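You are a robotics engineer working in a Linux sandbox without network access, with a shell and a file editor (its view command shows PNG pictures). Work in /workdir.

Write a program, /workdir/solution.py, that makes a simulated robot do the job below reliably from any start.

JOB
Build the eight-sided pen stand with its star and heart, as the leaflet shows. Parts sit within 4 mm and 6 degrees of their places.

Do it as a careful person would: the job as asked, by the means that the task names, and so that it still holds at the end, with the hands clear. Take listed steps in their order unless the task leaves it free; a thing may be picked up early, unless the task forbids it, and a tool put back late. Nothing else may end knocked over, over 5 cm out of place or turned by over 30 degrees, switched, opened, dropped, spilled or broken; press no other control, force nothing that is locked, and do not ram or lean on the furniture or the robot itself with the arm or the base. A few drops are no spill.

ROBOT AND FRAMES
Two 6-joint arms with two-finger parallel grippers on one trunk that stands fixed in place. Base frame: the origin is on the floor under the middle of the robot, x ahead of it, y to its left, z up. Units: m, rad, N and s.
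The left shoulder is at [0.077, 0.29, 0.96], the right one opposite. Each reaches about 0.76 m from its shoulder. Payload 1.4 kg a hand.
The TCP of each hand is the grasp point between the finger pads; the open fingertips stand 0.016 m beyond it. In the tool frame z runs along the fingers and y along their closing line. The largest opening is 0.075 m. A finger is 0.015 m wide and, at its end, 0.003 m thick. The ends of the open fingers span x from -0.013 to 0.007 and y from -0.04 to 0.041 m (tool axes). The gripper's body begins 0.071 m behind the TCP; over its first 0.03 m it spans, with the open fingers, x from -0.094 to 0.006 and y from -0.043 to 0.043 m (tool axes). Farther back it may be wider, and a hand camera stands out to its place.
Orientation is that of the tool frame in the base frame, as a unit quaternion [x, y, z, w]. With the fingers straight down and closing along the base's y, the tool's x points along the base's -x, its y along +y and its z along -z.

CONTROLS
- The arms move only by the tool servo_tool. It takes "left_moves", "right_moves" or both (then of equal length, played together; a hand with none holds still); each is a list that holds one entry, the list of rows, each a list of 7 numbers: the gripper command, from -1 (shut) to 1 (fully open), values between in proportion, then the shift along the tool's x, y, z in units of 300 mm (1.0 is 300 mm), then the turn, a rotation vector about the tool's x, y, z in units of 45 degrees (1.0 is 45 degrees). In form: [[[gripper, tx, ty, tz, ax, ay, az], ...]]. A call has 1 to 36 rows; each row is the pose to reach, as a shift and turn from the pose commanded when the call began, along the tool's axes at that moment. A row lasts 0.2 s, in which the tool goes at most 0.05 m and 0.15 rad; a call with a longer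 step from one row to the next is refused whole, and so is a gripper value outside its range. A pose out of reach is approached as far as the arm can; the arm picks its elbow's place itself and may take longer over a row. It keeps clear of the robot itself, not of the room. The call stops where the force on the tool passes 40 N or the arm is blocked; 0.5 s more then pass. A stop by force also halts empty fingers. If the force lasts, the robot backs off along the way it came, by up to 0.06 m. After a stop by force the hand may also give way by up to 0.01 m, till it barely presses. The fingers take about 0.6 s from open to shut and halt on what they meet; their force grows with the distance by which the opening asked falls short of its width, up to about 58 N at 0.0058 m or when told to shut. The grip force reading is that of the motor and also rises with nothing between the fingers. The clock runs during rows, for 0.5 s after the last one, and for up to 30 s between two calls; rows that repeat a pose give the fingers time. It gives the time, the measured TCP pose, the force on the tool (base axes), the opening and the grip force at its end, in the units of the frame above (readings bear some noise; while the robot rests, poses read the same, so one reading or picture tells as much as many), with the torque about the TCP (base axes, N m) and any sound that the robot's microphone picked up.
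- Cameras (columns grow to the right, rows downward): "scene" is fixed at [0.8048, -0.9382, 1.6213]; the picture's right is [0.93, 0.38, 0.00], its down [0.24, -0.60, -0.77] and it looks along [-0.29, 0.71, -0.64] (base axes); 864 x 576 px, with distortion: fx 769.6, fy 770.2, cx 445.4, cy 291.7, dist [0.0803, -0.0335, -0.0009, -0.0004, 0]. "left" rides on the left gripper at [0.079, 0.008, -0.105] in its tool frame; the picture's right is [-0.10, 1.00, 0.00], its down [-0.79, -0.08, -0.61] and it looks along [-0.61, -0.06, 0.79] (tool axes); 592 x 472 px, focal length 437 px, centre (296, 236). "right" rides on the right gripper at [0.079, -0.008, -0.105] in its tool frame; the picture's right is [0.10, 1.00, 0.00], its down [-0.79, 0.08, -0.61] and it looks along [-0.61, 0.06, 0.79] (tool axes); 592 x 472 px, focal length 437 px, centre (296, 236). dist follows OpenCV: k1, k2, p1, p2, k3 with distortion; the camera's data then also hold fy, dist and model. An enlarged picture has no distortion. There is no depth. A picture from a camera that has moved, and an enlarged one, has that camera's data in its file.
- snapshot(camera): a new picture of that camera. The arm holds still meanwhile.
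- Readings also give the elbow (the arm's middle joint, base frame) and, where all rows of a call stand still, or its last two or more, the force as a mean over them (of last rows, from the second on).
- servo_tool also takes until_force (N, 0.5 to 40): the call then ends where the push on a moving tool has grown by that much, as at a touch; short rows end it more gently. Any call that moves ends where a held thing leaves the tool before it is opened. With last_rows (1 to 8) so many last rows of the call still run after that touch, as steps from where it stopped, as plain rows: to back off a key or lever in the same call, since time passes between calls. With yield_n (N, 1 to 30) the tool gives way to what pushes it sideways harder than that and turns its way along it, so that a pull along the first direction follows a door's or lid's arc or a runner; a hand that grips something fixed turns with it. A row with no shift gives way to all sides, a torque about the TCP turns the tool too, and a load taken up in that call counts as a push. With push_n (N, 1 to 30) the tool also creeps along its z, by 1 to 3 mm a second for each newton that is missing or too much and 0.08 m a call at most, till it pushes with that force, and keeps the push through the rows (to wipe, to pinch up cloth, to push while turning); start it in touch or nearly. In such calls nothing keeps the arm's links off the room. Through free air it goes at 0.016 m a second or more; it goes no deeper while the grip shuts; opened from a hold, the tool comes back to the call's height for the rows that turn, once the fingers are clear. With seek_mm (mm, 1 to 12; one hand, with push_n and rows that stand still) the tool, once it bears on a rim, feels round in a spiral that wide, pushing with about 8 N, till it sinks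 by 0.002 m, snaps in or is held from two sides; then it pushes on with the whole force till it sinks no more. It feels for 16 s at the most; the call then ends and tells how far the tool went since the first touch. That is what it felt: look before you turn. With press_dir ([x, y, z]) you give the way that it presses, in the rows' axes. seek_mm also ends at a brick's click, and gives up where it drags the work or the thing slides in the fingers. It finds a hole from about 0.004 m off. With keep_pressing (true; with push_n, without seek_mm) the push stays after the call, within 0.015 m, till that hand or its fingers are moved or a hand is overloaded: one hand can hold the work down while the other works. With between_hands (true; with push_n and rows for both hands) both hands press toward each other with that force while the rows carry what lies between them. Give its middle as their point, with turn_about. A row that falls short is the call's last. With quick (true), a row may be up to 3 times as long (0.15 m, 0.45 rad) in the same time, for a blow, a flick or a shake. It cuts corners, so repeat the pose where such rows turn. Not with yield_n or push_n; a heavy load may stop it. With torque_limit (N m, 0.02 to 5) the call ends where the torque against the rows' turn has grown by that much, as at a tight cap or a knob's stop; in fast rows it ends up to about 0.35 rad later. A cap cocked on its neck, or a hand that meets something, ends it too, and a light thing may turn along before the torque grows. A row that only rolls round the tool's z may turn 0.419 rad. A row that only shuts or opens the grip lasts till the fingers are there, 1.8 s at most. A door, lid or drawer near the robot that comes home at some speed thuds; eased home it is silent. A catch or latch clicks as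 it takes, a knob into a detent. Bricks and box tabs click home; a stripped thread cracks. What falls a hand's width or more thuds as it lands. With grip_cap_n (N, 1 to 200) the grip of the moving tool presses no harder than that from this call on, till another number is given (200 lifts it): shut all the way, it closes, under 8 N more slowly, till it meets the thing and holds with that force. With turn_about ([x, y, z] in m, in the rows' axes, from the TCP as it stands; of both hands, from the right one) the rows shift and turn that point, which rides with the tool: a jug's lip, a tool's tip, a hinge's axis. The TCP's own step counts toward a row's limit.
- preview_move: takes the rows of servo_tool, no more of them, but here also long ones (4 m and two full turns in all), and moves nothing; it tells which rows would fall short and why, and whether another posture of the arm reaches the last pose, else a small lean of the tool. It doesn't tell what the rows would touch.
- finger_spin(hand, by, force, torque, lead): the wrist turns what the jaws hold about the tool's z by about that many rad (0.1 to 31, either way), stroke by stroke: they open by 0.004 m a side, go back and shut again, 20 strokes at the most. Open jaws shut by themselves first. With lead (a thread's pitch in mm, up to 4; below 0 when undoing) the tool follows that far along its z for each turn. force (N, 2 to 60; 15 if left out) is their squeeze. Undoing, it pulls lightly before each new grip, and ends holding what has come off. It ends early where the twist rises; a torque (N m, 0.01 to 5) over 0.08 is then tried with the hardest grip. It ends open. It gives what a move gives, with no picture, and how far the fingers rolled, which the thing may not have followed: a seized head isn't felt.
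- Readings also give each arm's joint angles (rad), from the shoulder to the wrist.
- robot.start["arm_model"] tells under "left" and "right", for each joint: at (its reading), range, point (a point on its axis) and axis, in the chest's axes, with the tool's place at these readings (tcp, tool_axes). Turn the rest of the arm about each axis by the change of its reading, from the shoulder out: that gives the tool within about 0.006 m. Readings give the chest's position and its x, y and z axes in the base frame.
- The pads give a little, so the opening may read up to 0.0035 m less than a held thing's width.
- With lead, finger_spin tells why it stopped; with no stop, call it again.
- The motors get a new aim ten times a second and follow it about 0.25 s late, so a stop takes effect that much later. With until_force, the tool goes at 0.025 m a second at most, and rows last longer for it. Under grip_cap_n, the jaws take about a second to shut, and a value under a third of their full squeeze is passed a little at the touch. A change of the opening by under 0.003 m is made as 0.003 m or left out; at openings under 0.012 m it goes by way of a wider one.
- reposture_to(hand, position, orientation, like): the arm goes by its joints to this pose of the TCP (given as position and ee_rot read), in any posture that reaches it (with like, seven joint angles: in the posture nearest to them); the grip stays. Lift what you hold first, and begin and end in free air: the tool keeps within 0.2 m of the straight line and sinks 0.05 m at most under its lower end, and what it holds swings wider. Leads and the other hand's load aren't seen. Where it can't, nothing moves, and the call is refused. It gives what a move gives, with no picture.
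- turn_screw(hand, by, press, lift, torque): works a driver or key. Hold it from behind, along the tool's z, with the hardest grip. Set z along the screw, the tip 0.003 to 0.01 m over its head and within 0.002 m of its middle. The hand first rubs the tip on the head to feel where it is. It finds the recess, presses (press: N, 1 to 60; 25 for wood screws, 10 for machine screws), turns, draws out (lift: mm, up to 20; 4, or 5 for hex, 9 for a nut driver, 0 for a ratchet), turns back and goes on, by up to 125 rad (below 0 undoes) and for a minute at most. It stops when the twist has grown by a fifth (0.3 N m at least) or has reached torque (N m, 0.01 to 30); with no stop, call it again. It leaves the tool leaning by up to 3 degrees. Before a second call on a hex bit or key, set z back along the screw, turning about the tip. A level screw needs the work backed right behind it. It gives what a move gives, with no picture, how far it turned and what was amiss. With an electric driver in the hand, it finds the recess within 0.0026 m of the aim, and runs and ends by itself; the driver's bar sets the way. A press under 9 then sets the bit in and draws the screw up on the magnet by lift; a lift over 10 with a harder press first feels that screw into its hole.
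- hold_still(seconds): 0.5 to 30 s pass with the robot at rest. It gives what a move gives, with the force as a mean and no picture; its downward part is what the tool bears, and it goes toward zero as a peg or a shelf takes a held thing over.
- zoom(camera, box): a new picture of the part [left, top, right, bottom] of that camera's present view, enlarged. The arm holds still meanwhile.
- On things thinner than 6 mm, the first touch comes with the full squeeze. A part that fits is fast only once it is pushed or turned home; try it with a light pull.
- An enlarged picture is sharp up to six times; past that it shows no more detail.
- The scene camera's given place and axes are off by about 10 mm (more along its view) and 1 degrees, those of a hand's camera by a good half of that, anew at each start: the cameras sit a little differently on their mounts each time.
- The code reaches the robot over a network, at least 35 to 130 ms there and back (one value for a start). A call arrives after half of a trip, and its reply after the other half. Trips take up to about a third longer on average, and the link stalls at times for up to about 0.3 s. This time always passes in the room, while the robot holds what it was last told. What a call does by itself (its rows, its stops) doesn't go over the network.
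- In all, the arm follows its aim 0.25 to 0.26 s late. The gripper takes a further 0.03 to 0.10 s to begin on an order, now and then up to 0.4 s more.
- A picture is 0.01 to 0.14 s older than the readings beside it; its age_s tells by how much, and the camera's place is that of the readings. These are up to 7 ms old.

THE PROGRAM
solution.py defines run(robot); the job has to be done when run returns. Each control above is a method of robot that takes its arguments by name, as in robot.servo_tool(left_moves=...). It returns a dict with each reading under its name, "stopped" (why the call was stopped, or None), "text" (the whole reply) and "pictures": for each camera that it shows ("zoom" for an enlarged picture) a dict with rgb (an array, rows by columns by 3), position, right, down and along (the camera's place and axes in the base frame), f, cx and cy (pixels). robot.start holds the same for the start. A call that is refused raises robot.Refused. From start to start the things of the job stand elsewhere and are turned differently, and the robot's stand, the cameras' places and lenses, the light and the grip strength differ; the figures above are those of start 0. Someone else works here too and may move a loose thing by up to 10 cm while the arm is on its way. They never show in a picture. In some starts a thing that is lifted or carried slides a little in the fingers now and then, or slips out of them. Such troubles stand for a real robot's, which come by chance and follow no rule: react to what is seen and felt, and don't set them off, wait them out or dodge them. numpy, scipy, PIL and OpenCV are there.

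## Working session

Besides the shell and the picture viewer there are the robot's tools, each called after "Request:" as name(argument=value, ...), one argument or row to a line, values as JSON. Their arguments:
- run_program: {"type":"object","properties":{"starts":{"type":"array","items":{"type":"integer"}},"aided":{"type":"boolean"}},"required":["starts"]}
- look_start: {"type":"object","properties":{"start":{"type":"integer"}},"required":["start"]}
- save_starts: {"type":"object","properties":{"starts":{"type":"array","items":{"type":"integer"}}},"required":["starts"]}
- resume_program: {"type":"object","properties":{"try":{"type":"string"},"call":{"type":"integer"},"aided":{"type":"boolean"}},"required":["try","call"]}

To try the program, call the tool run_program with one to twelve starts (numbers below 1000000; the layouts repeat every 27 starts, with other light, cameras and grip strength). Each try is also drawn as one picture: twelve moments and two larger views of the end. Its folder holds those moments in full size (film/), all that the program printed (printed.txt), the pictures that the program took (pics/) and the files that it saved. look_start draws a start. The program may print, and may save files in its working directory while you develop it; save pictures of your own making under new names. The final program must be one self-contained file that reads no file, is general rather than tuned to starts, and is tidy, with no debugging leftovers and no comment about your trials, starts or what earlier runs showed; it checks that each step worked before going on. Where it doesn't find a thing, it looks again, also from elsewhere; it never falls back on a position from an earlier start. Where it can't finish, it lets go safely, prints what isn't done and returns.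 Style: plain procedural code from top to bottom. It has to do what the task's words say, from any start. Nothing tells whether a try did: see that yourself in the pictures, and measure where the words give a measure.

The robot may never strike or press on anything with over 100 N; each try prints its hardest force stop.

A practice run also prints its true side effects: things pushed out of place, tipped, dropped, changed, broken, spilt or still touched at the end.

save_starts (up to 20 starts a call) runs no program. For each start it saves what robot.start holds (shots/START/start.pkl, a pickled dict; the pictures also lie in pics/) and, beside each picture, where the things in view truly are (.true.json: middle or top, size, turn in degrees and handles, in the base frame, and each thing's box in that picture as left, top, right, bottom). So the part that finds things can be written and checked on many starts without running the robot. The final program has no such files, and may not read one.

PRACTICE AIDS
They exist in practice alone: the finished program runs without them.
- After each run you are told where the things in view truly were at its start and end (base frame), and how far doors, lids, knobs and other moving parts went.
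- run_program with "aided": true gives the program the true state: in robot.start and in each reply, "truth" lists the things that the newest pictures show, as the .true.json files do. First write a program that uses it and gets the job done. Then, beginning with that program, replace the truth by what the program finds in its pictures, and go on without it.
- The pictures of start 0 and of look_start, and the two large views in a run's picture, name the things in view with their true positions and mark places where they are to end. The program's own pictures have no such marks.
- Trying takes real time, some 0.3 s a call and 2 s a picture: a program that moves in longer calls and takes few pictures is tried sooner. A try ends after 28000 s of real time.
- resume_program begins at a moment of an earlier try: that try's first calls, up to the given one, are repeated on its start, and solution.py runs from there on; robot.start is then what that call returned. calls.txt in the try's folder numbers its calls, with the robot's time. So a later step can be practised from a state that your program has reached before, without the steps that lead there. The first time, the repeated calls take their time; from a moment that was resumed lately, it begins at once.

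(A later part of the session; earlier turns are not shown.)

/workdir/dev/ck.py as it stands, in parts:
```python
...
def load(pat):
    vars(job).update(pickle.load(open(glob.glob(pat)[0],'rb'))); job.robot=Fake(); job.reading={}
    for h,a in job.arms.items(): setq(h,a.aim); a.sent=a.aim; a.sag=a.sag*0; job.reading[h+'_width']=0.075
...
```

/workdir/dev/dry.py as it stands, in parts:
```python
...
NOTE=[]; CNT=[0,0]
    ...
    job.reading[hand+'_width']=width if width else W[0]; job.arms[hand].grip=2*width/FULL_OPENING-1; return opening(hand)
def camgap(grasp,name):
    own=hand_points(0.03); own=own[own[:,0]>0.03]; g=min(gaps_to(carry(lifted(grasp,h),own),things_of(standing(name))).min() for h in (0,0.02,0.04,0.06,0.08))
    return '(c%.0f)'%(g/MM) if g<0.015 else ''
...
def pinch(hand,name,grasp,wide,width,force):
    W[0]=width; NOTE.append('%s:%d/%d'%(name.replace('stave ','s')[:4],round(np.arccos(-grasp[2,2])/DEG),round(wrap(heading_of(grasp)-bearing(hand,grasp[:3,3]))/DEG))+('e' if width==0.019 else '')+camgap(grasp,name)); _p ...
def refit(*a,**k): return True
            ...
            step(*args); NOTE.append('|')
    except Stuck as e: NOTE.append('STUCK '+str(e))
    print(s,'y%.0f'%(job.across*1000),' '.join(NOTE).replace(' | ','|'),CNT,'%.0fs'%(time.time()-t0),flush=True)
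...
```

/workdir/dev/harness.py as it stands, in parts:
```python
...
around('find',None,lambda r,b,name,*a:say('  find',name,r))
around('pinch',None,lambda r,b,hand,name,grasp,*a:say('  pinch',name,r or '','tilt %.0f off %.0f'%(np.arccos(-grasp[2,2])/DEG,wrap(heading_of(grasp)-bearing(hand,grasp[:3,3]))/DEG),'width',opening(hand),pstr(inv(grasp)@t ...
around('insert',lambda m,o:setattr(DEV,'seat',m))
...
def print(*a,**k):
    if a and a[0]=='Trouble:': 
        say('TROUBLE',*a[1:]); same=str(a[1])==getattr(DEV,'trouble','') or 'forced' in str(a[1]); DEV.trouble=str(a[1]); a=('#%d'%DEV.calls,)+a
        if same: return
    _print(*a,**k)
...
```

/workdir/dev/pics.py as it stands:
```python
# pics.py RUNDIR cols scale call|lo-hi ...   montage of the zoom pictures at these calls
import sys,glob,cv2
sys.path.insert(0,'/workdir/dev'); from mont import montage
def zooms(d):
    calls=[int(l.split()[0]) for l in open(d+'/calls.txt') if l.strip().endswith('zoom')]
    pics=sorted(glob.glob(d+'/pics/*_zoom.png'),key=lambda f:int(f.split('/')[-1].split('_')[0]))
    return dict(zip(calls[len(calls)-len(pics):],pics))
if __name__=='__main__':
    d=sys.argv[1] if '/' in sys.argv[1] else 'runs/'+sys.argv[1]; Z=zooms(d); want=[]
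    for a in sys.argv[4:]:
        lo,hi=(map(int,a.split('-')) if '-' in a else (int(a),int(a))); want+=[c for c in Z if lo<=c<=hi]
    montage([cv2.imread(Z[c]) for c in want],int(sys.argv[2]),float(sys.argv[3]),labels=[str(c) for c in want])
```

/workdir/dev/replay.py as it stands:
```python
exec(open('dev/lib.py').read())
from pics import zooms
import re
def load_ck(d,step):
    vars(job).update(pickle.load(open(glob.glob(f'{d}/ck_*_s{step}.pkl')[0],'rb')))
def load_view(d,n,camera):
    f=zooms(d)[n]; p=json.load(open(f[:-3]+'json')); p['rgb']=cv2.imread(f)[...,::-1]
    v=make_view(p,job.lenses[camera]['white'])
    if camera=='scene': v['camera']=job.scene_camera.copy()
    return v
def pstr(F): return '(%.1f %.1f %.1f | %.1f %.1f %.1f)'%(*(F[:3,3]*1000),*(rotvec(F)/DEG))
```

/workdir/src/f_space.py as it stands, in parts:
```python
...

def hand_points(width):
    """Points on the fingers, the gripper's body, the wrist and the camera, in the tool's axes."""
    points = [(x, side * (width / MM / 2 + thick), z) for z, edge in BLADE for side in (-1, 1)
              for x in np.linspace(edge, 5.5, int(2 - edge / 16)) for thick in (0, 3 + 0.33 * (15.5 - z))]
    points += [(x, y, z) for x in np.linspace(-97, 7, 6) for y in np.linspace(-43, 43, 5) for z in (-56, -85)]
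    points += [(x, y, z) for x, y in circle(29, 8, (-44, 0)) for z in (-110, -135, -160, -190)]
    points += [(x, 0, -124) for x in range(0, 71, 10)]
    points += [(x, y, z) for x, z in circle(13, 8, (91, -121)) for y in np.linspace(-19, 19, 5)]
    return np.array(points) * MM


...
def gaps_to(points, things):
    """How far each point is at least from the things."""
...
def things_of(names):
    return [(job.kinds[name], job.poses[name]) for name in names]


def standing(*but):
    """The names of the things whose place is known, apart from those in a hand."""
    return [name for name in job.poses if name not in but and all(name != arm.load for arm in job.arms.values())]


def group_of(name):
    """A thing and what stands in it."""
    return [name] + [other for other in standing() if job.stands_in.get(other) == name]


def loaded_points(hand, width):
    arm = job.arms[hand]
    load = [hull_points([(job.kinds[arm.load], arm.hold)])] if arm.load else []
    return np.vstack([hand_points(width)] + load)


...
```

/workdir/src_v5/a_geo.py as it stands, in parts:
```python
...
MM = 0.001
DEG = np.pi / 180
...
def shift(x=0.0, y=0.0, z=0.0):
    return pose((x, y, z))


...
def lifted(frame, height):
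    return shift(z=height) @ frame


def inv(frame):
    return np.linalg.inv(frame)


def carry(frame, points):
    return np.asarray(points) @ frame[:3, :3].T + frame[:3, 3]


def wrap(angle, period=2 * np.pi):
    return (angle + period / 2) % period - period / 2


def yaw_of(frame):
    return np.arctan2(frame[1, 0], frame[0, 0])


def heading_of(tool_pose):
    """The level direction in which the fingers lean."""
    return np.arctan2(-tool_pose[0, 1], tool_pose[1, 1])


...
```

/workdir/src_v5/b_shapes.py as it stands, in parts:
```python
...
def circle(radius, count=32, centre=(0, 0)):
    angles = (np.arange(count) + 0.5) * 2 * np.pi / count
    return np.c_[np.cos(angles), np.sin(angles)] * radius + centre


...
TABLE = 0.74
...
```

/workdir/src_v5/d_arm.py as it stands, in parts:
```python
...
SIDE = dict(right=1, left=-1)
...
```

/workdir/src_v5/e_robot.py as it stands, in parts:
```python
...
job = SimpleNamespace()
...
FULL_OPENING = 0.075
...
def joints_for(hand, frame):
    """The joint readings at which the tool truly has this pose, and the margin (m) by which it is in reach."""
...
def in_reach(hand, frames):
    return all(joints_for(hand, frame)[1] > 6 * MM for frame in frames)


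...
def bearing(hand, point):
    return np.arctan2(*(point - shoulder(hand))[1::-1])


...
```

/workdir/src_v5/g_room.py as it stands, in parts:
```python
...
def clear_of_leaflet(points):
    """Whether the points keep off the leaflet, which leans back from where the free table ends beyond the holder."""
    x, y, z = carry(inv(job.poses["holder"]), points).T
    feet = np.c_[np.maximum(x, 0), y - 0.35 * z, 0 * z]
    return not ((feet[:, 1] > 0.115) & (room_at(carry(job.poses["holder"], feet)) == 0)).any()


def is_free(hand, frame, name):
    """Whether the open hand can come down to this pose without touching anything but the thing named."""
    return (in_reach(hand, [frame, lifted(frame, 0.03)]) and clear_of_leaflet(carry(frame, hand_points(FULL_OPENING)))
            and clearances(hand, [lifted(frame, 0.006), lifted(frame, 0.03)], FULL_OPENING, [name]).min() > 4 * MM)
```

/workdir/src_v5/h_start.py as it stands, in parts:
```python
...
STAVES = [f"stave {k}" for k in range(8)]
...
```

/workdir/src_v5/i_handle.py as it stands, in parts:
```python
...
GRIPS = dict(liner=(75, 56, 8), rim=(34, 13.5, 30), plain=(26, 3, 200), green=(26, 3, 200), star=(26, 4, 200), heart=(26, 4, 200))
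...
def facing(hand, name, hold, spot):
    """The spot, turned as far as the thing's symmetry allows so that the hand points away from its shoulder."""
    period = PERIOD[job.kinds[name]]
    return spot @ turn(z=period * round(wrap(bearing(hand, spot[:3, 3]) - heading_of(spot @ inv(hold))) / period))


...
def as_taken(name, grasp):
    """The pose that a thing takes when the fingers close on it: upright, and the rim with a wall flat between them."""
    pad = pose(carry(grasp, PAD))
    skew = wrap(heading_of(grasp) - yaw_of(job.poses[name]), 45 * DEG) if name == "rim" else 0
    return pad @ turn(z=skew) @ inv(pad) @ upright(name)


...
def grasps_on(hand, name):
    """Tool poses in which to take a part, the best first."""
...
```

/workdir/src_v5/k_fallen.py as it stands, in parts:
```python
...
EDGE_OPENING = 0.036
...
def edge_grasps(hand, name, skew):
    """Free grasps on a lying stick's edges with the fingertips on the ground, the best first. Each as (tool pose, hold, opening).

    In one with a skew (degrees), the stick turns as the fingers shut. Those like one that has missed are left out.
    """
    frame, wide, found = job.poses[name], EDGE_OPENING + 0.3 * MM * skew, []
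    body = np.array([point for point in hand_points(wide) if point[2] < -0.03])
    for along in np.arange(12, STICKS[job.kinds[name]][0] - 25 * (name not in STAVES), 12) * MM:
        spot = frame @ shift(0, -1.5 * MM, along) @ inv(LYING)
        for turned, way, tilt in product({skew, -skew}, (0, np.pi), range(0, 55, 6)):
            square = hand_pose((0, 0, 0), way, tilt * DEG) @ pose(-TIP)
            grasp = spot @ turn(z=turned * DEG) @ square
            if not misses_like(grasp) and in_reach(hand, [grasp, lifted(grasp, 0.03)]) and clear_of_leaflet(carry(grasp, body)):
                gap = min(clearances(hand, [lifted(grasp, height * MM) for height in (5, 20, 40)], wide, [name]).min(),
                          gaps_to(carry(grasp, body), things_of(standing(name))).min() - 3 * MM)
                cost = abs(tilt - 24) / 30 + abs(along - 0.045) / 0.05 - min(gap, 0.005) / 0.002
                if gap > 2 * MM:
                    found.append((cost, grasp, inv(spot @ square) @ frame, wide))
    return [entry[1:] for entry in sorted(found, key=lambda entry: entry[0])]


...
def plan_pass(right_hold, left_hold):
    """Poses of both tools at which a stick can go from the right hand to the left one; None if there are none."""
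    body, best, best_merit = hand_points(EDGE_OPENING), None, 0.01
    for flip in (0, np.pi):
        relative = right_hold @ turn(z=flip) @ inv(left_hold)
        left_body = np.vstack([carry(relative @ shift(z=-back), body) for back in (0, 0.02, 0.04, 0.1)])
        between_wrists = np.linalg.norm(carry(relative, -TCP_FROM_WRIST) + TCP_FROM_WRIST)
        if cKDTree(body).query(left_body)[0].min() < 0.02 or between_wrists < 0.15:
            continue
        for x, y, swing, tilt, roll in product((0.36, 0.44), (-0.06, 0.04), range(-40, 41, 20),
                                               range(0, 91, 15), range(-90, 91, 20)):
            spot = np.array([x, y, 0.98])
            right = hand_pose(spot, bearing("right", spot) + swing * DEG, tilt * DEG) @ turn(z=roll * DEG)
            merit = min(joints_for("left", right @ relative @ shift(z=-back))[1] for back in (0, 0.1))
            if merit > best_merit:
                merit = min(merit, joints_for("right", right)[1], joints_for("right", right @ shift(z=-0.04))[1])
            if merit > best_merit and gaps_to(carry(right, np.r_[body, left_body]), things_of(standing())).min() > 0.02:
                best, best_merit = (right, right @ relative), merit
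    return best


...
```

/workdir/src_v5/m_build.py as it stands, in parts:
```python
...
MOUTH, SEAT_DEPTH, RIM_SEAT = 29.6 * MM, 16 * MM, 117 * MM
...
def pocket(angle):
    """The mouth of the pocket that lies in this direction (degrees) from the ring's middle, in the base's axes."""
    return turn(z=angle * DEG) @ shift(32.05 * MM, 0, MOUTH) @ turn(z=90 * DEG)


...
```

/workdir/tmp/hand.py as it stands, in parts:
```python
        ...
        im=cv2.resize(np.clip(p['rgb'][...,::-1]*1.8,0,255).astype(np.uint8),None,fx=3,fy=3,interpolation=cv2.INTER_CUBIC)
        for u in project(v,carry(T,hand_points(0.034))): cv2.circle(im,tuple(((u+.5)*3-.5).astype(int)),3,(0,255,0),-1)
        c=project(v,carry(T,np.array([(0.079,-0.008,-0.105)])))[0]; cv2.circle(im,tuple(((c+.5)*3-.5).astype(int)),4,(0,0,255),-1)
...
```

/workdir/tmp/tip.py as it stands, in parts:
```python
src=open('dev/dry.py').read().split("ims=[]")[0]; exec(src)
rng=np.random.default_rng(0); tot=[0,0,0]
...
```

```bash
cd /workdir && cat > dev/sub.py <<'E'
def sub(f,a,b,n=1):
    f='/workdir/'+(f if '/' in f else 'src/'+f); s=open(f).read(); assert s.count(a)==n,(f,a,s.count(a)); open(f,'w').write(s.replace(a,b))
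E
sed -n 55,92p src/k_fallen.py; python3 - <<'E'
exec(open('/workdir/dev/sub.py').read())
sub('f_space.py','def hand_points(width):','def hand_points(hand, width):')
sub('f_space.py','''    points += [(x, 0, -124) for x in range(0, 71, 10)]
    points += [(x, y, z) for x, z in circle(13, 8, (91, -121)) for y in np.linspace(-19, 19, 5)]
''','''    points += [(x, -0.1 * x * SIDE[hand], -124) for x in range(0, 71, 10)]
    points += [(x, y - 9 * SIDE[hand], z) for x, z in circle(13, 8, (91, -121)) for y in (-11, 0, 11)]
''')
sub('f_space.py','[hand_points(width)]','[hand_points(hand, width)]')
sub('g_room.py','''    return (in_reach(hand, [frame, lifted(frame, 0.03)]) and clear_of_leaflet(carry(frame, hand_points(FULL_OPENING)))
''','''    return (in_reach(hand, [frame, lifted(frame, 0.03)]) and clear_of_leaflet(carry(frame, hand_points(hand, FULL_OPENING)))
''')
sub('k_fallen.py','hand_points(wide)','hand_points(hand, wide)')
sub('k_fallen.py','''    body, best, best_merit = hand_points(EDGE_OPENING), None, 0.01
''','''    body, left_own = hand_points("right", EDGE_OPENING), hand_points("left", EDGE_OPENING)
    best, best_merit = None, 0.01
''')
sub('k_fallen.py','carry(relative @ shift(z=-back), body)','carry(relative @ shift(z=-back), left_own)')
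sub('dev/dry.py','def camgap(grasp,name):\n    own=hand_points(0.03)','def camgap(hand,grasp,name):\n    own=hand_points(hand,0.03)')
sub('dev/dry.py','camgap(grasp,name))','camgap(hand,grasp,name))')
sub('tmp/hand.py','hand_points(0.034)','hand_points("right",0.034)')
E
python3 tmp/hand.py; export OMP_NUM_THREADS=1; cp tmp/m.png tmp/m1.png; python3 dev/dry.py 9 11 344 4 7 13 18| sed -E 's/s[0-7]:[0-9]+\/-?[0-9]+e?\|/./g; s/s[0-7]:[0-9]+\/-?[0-9]+e? //g'
```

```text
    return False


def edge_grasps(hand, name, skew):
    """Free grasps on a lying stick's edges with the fingertips on the ground, the best first. Each as (tool pose, hold, opening).

    In one with a skew (degrees), the stick turns as the fingers shut. Those like one that has missed are left out.
    """
    frame, wide, found = job.poses[name], EDGE_OPENING + 0.3 * MM * skew, []
    body = np.array([point for point in hand_points(wide) if point[2] < -0.03])
    for along in np.arange(12, STICKS[job.kinds[name]][0] - 25 * (name not in STAVES), 12) * MM:
        spot = frame @ shift(0, -1.5 * MM, along) @ inv(LYING)
        for turned, way, tilt in product({skew, -skew}, (0, np.pi), range(0, 55, 6)):
            square = hand_pose((0, 0, 0), way, tilt * DEG) @ pose(-TIP)
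            grasp = spot @ turn(z=turned * DEG) @ square
            if not misses_like(grasp) and in_reach(hand, [grasp, lifted(grasp, 0.03)]) and clear_of_leaflet(carry(grasp, body)):
                gap = min(clearances(hand, [lifted(grasp, height * MM) for height in (5, 20, 40)], wide, [name]).min(),
                          gaps_to(carry(grasp, body), things_of(standing(name))).min() - 3 * MM)
                cost = abs(tilt - 24) / 30 + abs(along - 0.045) / 0.05 - min(gap, 0.005) / 0.002
                if gap > 2 * MM:
                    found.append((cost, grasp, inv(spot @ square) @ frame, wide))
    return [entry[1:] for entry in sorted(found, key=lambda entry: entry[0])]


def take_by_edges(hand, name, grasp, hold, wide):
    """Comes down till the fingertips touch the ground beside a lying stick, shuts them and lifts it."""
    arm = job.arms[hand]
    job.misses.append(grasp)
    grip(hand, wide)
    travel(hand, raised(hand, grasp, 0.05, 0))
    settle(hand, lifted(grasp, 0.015))
    step_through(hand, lifted(grasp, -4 * MM), pace=0.002)
    if abs(grip(hand, 0, 30) - 2 * STICKS[job.kinds[name]][1] * MM) > 4 * MM:
        raise Stuck(f"the {hand} hand missed the {job.kinds[name]} part")
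    job.misses.clear()
    arm.load, arm.hold = name, hold
    step_through(hand, lifted(grasp, 0.02), raised(hand, grasp, 0.05, 0), pace=0.005)

9 y-30 ASIDE line:45/0 ->0.61,-0.17 base:50/0|line:45/0|..s2:45/-59(c12) ......ASIDE STUCK there is no place in reach for the rim [207, 1803] 9s
11 y-20 ASIDE line:45/0 ->0.58,-0.28 base:35/-15|line:45/0|STUCK the left hand cannot reach the plain part [35, 360] 3s
344 y-10 ASIDE rim:45/13 ->0.58,0.11 base:35/0|ASIDE STUCK there is no place in reach for the liner [23, 258] 11s
4 y-30 base:45/45|line:70/0(c7)|........rim:45/-16|star:35/-35|hear:70/-31|| [250, 2239] 6s
7 y-30 base:35/46|line:70/-20|........rim:45/-11|star:35/-27|hear:70/-24|| [238, 2124] 6s
13 y-10 ASIDE line:45/0 ->0.53,-0.23 base:35/46(c10)|line:45/0|........rim:45/-25|star:35/-17|hear:70/-14|| [249, 2210] 7s
18 y-30 base:40/0|line:60/0(c10)|........rim:45/12|star:40/-16|hear:70/-14|| [238, 2119] 6s
```

View /workdir/tmp/m1.png

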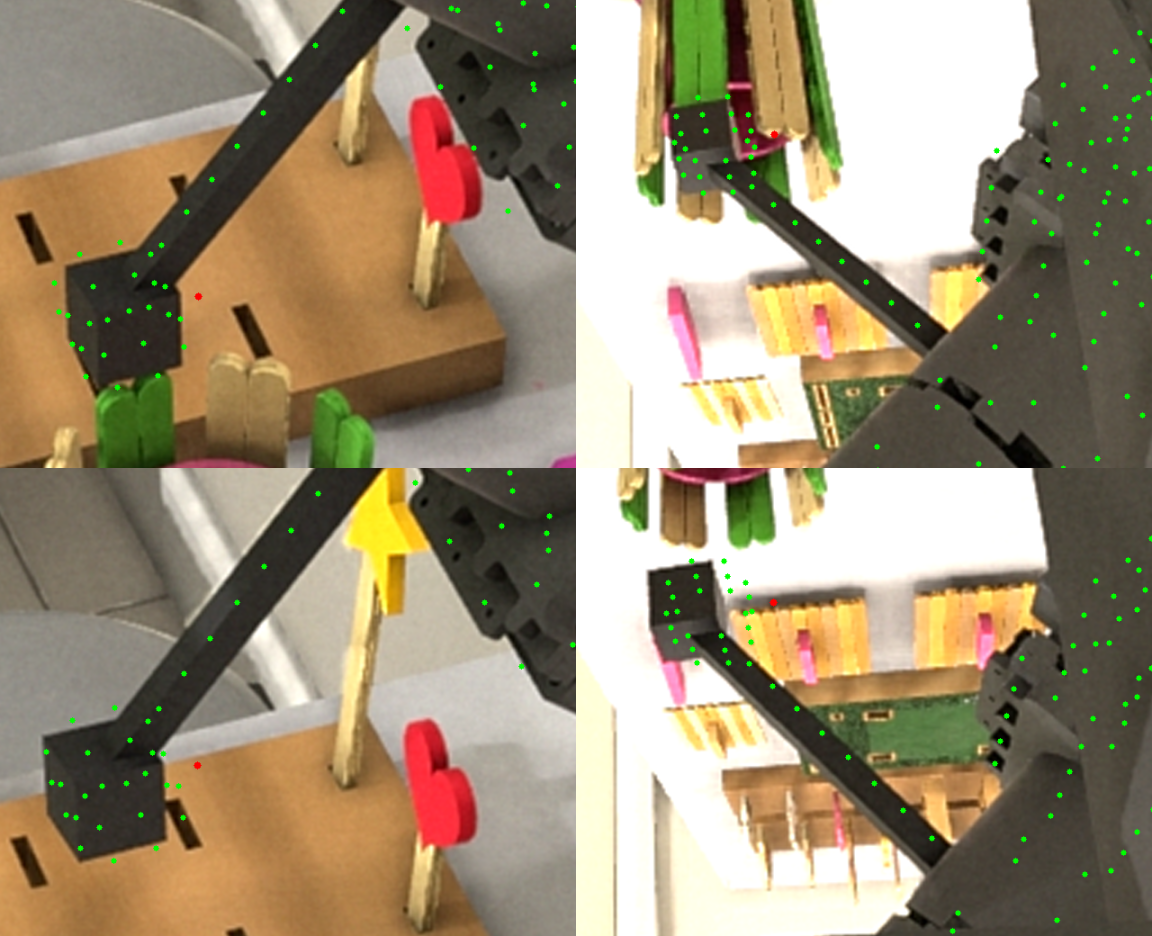

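```bash
cd /workdir && cat > tmp/why.py <<'E'
src=open('dev/dry.py').read()
src=src.replace("except Stuck as e: NOTE.append('STUCK '+str(e))","except Stuck as e: NOTE.append('STUCK '+str(e)); why(args)")
def why(args):
    np.set_printoptions(precision=0)
    hand,names=('right',[args[0]]) if isinstance(args[0],str) else ('left',[n for n in STAVES if job.kinds[n]=='plain'][:1])
    for name in names:
        kind=job.kinds[name]; width=GRIPS[kind][0]*MM
        block=job.turns[0]; spot=job.poses['base']@(lifted(pocket(90-block-180),-SEAT_DEPTH) if hand=='left' else shift(z=MOUTH if name=='liner' else RIM_SEAT))
        print(name,job.poses[name][:3,3]*1000,'base',job.poses['base'][:3,3]*1000,yaw_of(job.poses['base'])/DEG)
        rows=[]
        for grasp in grasps_on(hand,name):
            hold=inv(grasp)@as_taken(name,grasp); place=facing(hand,name,hold,spot); out=[]
            for F,but in ((grasp,[name]),(place@inv(hold),[name]+(group_of('base') if name in STAVES else []))):
                own=hand_points(hand,width); P=carry(F,own); G={n:gaps_to(P,things_of([n])) for n in standing(*but)}; G['table']=P[:,2]-TABLE
                n=min(G,key=lambda n:G[n].min()); out.append((min(joints_for(hand,f)[1] for f in (F,lifted(F,0.03)))/MM,G[n].min()/MM,n,own[G[n].argmin()]/MM))
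            rows.append((min(out[0][0]-6,out[0][1]-2,out[1][0]-6,out[1][1]-2),'tilt %.0f off %.0f'%(np.arccos(-grasp[2,2])/DEG,wrap(heading_of(grasp)-bearing(hand,grasp[:3,3]))/DEG),' | '.join('slack %.0f gap %.0f %s %s'%o for o in out)))
        for r in sorted(rows,key=lambda r:-r[0])[:7]: print('  ',*r[1:])
exec(src)
E
OMP_NUM_THREADS=1 python3 tmp/why.py 9 11 344 | cut -c1-200
```

```text
rim [734. -84. 740.] base [599.  -9. 740.] 15.142573078029777
   tilt 55 off -13 slack 8 gap 2 table [ 103.  -20. -116.] | slack 87 gap 10 stave 6 [  6.  17. -10.]
   tilt 55 off 27 slack 2 gap 2 table [ 103.  -20. -116.] | slack 68 gap 10 stave 3 [  6. -17. -10.]
   tilt 57 off -13 slack 20 gap -4 table [ 103.  -20. -116.] | slack 100 gap 9 stave 6 [ 6. 17.  0.]
   tilt 57 off 27 slack 12 gap -4 table [ 103.  -20. -116.] | slack 81 gap 9 stave 3 [  6. -17.   0.]
   tilt 57 off 2 slack 6 gap -4 table [ 103.  -20. -116.] | slack 81 gap 9 stave 3 [  6. -17.   0.]
   tilt 57 off 7 slack 23 gap -4 table [ 103.  -20. -116.] | slack 100 gap 9 stave 6 [ 6. 17.  0.]
   tilt 57 off 7 slack 30 gap -4 table [ 103.  -20. -116.] | slack 81 gap 9 stave 3 [  6. -17.   0.]
9 y-30 ASIDE line:45/0 ->0.61,-0.17 base:50/0|line:45/0|s1:45/-7|s2:45/-13|s2:45/-59(c12) s4:45/-2|s7:45/-20|s7:35/32e s0:45/-2|s3:45/-18|s2:55/-12 s4:45/32 s5:65/-8|s6:50/-14|ASIDE STUCK there is no 
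stave 1 [443. -51. 746.] base [ 539. -106.  740.] 49.741998211520155
   tilt 45 off -0 slack 126 gap 12 stave 0 [  6. -28. -20.] | slack 32 gap 11 stave 6 [ 103.   -2. -116.]
   tilt 40 off -0 slack 117 gap 11 stave 0 [  6. -28. -20.] | slack 11 gap 25 stave 6 [  96.   -2. -109.]
   tilt 50 off -0 slack 116 gap 12 stave 5 [  6.  13. -33.] | slack 52 gap 1 stave 6 [ 103.   -2. -116.]
   tilt 55 off -0 slack 106 gap 10 stave 4 [  6. -32. -33.] | slack 71 gap 0 stave 6 [ 103.   -2. -116.]
   tilt 60 off -0 slack 98 gap 9 stave 4 [  6. -32. -33.] | slack 88 gap -0 stave 6 [ 103.   -2. -116.]
   tilt 65 off -0 slack 86 gap 6 stave 4 [  6. -36. -44.] | slack 104 gap -1 stave 6 [ 103.   -2. -116.]
   tilt 70 off -0 slack 68 gap 3 stave 4 [  6. -36. -44.] | slack 98 gap -1 stave 6 [ 103.   -2. -126.]
11 y-20 ASIDE line:45/0 ->0.58,-0.28 base:35/-15|line:45/0|STUCK the left hand cannot reach the plain part [35, 360] 3s
liner [780. -65. 740.] base [501.   9. 740.] 146.55064357368937
   tilt 70 off 0 slack -10 gap 4 table [ 103.  -20. -116.] | slack 64 gap 31 stave 1 [  6.  60. -44.]
   tilt 65 off 0 slack -15 gap 16 table [ 103.  -20. -116.] | slack 82 gap 31 stave 1 [  6.  60. -44.]
   tilt 70 off 20 slack -17 gap 4 table [ 103.  -20. -116.] | slack 64 gap 31 stave 1 [  6.  60. -44.]
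   tilt 70 off -20 slack -17 gap 4 table [ 103.  -20. -116.] | slack 64 gap 31 stave 1 [  6.  60. -44.]
   tilt 65 off 20 slack -27 gap 16 table [ 103.  -20. -116.] | slack 82 gap 31 stave 1 [  6.  60. -44.]
   tilt 65 off -20 slack -27 gap 16 table [ 103.  -20. -116.] | slack 82 gap 31 stave 1 [  6.  60. -44.]
   tilt 60 off 0 slack -29 gap 28 table [ 103.  -20. -116.] | slack 99 gap 31 stave 1 [  6.  60. -44.]
344 y-10 ASIDE rim:45/13 ->0.58,0.11 base:35/0|ASIDE STUCK there is no place in reach for the liner [23, 258] 11s
```

View /workdir/tmp/m.png

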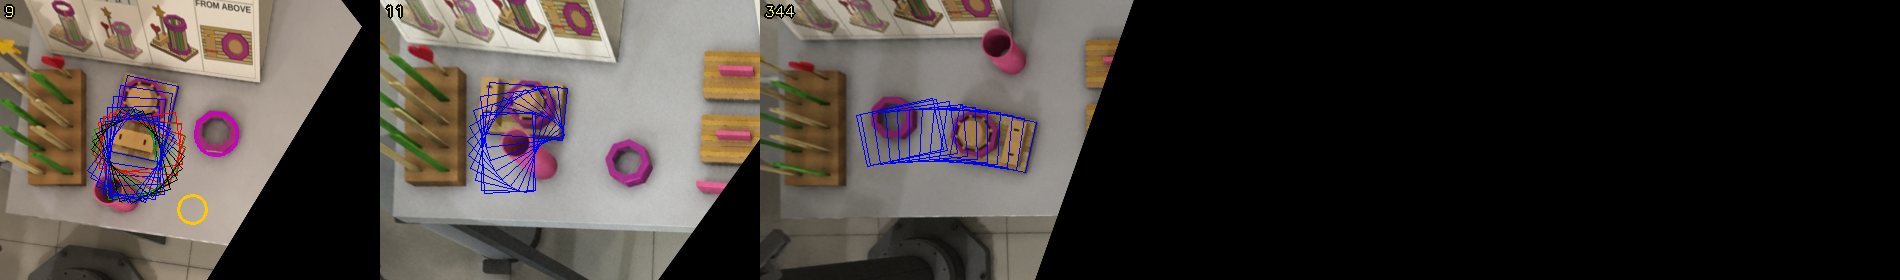

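```bash
cd /workdir && python3 - <<'E'
import glob,json,numpy as np
R=[]
for f in glob.glob('shots/*/pics/*scene.true.json')+glob.glob('runs/*/pics/000_scene.true.json'):
    s=int(f.split('/')[1].split('start')[-1]); T={t['name']:t['centre'] for t in json.load(open(f))['things']}
    d=lambda n,sh=(0.06,-0.3):np.hypot(T[n][0]-sh[0],T[n][1]-sh[1]) if n in T else 0
    R.append((s,d('card liner'),d('eight-sided rim'),d('stave holder',(0.06,0.3))))
R=sorted(set(R)); print(len(R))
for k,n in ((1,'liner'),(2,'rim'),(3,'holder from left')):
    print(n,[(r[0],r[0]%27,round(r[k],3)) for r in sorted(R,key=lambda r:-r[k])[:14]])
E
grep -h "pinch liner\|pinch rim" runs/0[3-7]*/log.txt | awk '{print $3,$5}' | sort | uniq -c | sort -k2,2 -k3,3n; grep "pinch liner  tilt \(70\|65\)\|pinch rim  tilt 5[57]" runs/0[3-7]*/log.txt | cut -c6-130
```

```text
63
liner [(344, 20, np.float64(0.757)), (452, 20, np.float64(0.757)), (479, 20, np.float64(0.757)), (506, 20, np.float64(0.757)), (533, 20, np.float64(0.757)), (560, 20, np.float64(0.757)), (587, 20, np.float64(0.757)), (4, 4, np.float64(0.745)), (409, 4, np.float64(0.745)), (7, 7, np.float64(0.722)), (412, 7, np.float64(0.722)), (345, 21, np.float64(0.702)), (18, 18, np.float64(0.702)), (401, 23, np.float64(0.681))]
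rim [(9, 9, np.float64(0.708)), (414, 9, np.float64(0.708)), (6, 6, np.float64(0.688)), (411, 6, np.float64(0.688)), (12, 12, np.float64(0.664)), (417, 12, np.float64(0.664)), (8, 8, np.float64(0.66)), (413, 8, np.float64(0.66)), (345, 21, np.float64(0.657)), (461, 2, np.float64(0.654)), (488, 2, np.float64(0.654)), (515, 2, np.float64(0.654)), (569, 2, np.float64(0.654)), (2, 2, np.float64(0.653))]
holder from left [(11, 11, np.float64(0.495)), (416, 11, np.float64(0.495)), (5, 5, np.float64(0.487)), (410, 5, np.float64(0.487)), (404, 26, np.float64(0.48)), (346, 22, np.float64(0.476)), (400, 22, np.float64(0.476)), (6, 6, np.float64(0.475)), (411, 6, np.float64(0.475)), (18, 18, np.float64(0.469)), (9, 9, np.float64(0.469)), (414, 9, np.float64(0.469)), (4, 4, np.float64(0.465)), (409, 4, np.float64(0.465))]
      6 liner tilt
    103 liner 45
     19 liner 50
      7 liner 55
      1 liner 56
      6 liner 60
      3 liner 65
      8 liner 70
      2 rim tilt
     91 rim 45
      8 rim 50
      5 rim 57
033_start58/log.txt:#59   pinch liner  tilt 70 off 0 width 0.0555 (-6.3 1.2 0.9 | 0.2 -1.0 -0.1)
033_start63/log.txt:#444   pinch rim  tilt 57 off 9 width 0.0122 (-3.1 -1.2 0.7 | 0.3 -1.2 -0.4)
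036_start90/log.txt:#558   pinch rim  tilt 57 off -13 width 0.012 (-7.3 -1.5 0.8 | 0.2 -1.3 0.6)
037_start85/log.txt:#74   pinch liner  tilt 70 off 0 width 0.0556 (0.2 0.1 0.7 | 0.1 -0.2 -0.0)
037_start88/log.txt:#61   pinch liner  tilt 65 off 0 width 0.0556 (-3.4 -1.0 1.3 | 0.0 -0.9 0.2)
040_start139/log.txt:#71   pinch liner  tilt 70 off 0 width 0.0554 (-5.0 0.1 0.2 | 0.2 -0.6 -0.2)
040_start144/log.txt:#473   pinch rim  tilt 57 off -14 width 0.012 (-6.7 1.6 -0.3 | -0.0 -1.5 0.3)
045_start166/log.txt:#73   pinch liner  tilt 70 off 0 width 0.0556 (-0.3 -1.5 0.2 | 0.1 -0.1 -0.0)
045_start169/log.txt:#63   pinch liner  tilt 65 off 0 width 0.0559 (2.1 -1.4 1.0 | 0.0 -0.3 0.1)
049_start47/log.txt:#82   pinch liner  tilt 70 off 0 width 0.0551 (-0.7 0.7 -0.3 | -0.1 0.1 0.0)
049_start48/log.txt:#83   pinch liner  tilt 65 off 0 width 0.0559 (1.5 -1.8 0.5 | 0.2 -0.0 0.2)
066_start317/log.txt:#83   pinch liner  tilt 70 off 0 width 0.0552 (-1.8 2.0 0.1 | -0.1 0.1 -0.1)
066_start414/log.txt:#453   pinch rim  tilt 57 off 7 width 0.0122 (-7.0 2.0 1.0 | -0.1 -1.7 -0.1)
067_start317/log.txt:#89   pinch liner  tilt 70 off 0 width 0.0551 (-2.5 0.9 0.9 | 0.1 -0.4 -0.1)
068_start414/log.txt:#543   pinch rim  tilt 57 off 7 width 0.0122 (-4.6 -1.4 0.6 | 0.3 -1.2 -0.1)
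073_start344/log.txt:#82   pinch liner  tilt 70 off 0 width 0.0549 (9.8 -0.8 -1.4 | -0.1 1.6 0.1)
```

```bash
cd /workdir && cat > tmp/reach.py <<'E'
exec(open('dev/replay.py').read())
np.set_printoptions(precision=1)
for d in ('073_start344','049_start47','067_start317','033_start58','037_start85','040_start139','045_start166'):
    load_ck('runs/'+d,2); a=job.arms['right']
    G=[g for g in grasps_on('right','liner')][20::5]
    print(d,job.poses['liner'][:3,3]/MM,'foot',a.errors[12:15]/MM,'offs',a.errors[:6]/DEG,[('%.0f'%(np.arccos(-g[2,2])/DEG),'%.0f %.0f'%(joints_for('right',g)[1]/MM,joints_for('right',lifted(g,0.03))[1]/MM)) for g in G], joints_for('right',G[-1])[0]/DEG)
E
python3 tmp/reach.py; grep -n "ASIDE\|pinch\|refit liner" runs/073_start344/log.txt | head -12
```

```text
073_start344 [765.2 -54.8 740. ] foot [ 5.  -0.8 -1.1] offs [ 0.9 -0.2  1.   2.8  0.2 -0.4] [('65', '-10 -10'), ('70', '9 10')] [ 18.4  83.   35.5 -12.1  89.9   0.5]
049_start47 [769.3 -65.3 740. ] foot [ 5.6 -2.7 -1.8] offs [ 0.2 -0.2  0.9  2.9  0.2 -0.7] [('65', '-10 -10'), ('70', '9 10')] [ 18.5  83.1  35.1 -11.8  90.2   0.9]
067_start317 [787.7 -62.7 740. ] foot [24.  -5.9  1. ] offs [ 0.8  0.1  0.8  2.8  0.2 -0.3] [('65', '-10 -10'), ('70', '8 9')] [ 18.5  83.5  34.2 -11.5  91.1   0.8]
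033_start58 [768.6 -96.9 740. ] foot [ 3.1  3.2 -1.8] offs [-0.5  0.   0.7  2.7 -1.   2.1] [('65', '8 8'), ('70', '18 19')] [ 16.2  78.7  44.1 -16.3  90.7  -2.2]
037_start85 [777.5 -91.1 740. ] foot [11.   7.7  1.1] offs [-0.3  0.4  0.7  2.5 -0.9  2.4] [('65', '7 8'), ('70', '18 19')] [ 16.   78.8  43.8 -16.2  90.5  -2.6]
040_start139 [780.9 -71.5 740. ] foot [15.6 14.7 -0.6] offs [ 0.5  0.7 -0.4  3.4 -0.9  1.9] [('65', '6 6'), ('70', '17 18')] [ 16.1  79.   43.2 -16.   90.1  -2.2]
045_start166 [804.6 -91.5 740. ] foot [36.1 11.  -2.4] offs [-0.6  0.3 -0.1  3.2 -0.9  2.6] [('65', '8 8'), ('70', '19 20')] [ 16.1  78.2  45.  -16.7  90.8  -2.6]
4:#7   refit liner True 0.99 (0.4 0.6 -0.0 | 0.0 0.0 -7.8)
23:#36   refit liner True 0.99 (-0.1 0.0 -0.0 | 0.0 0.0 -7.3)
25:#38   refit liner True 0.99 (0.1 0.2 -0.0 | 0.0 0.0 -8.1)
27:#39 ASIDE rim
30:#47   pinch rim  tilt 45 off 12 width 0.0125 (0.3 0.5 0.6 | 0.0 -0.2 -0.1)
33:#57   refit liner True 0.99 (-0.2 -0.1 -0.0 | 0.0 -0.0 3.2)
37:#65   pinch base  tilt 35 off 0 width 0.0464 (0.2 0.3 -0.6 | -0.2 -0.3 0.2)
42:#71   refit liner True 0.99 (-0.0 0.0 -0.0 | 0.0 -0.0 5.6)
44:#73   refit liner True 0.99 (0.4 0.0 -0.0 | 0.0 0.0 4.3)
45:#74   refit liner True 1.00 (-0.1 -0.0 -0.0 | 0.0 0.0 3.6)
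46:#79   refit liner True 0.91 (-0.3 -0.0 -0.0 | 0.0 -0.0 0.5)
47:#82   pinch liner  tilt 70 off 0 width 0.0549 (9.8 -0.8 -1.4 | -0.1 1.6 0.1)
```

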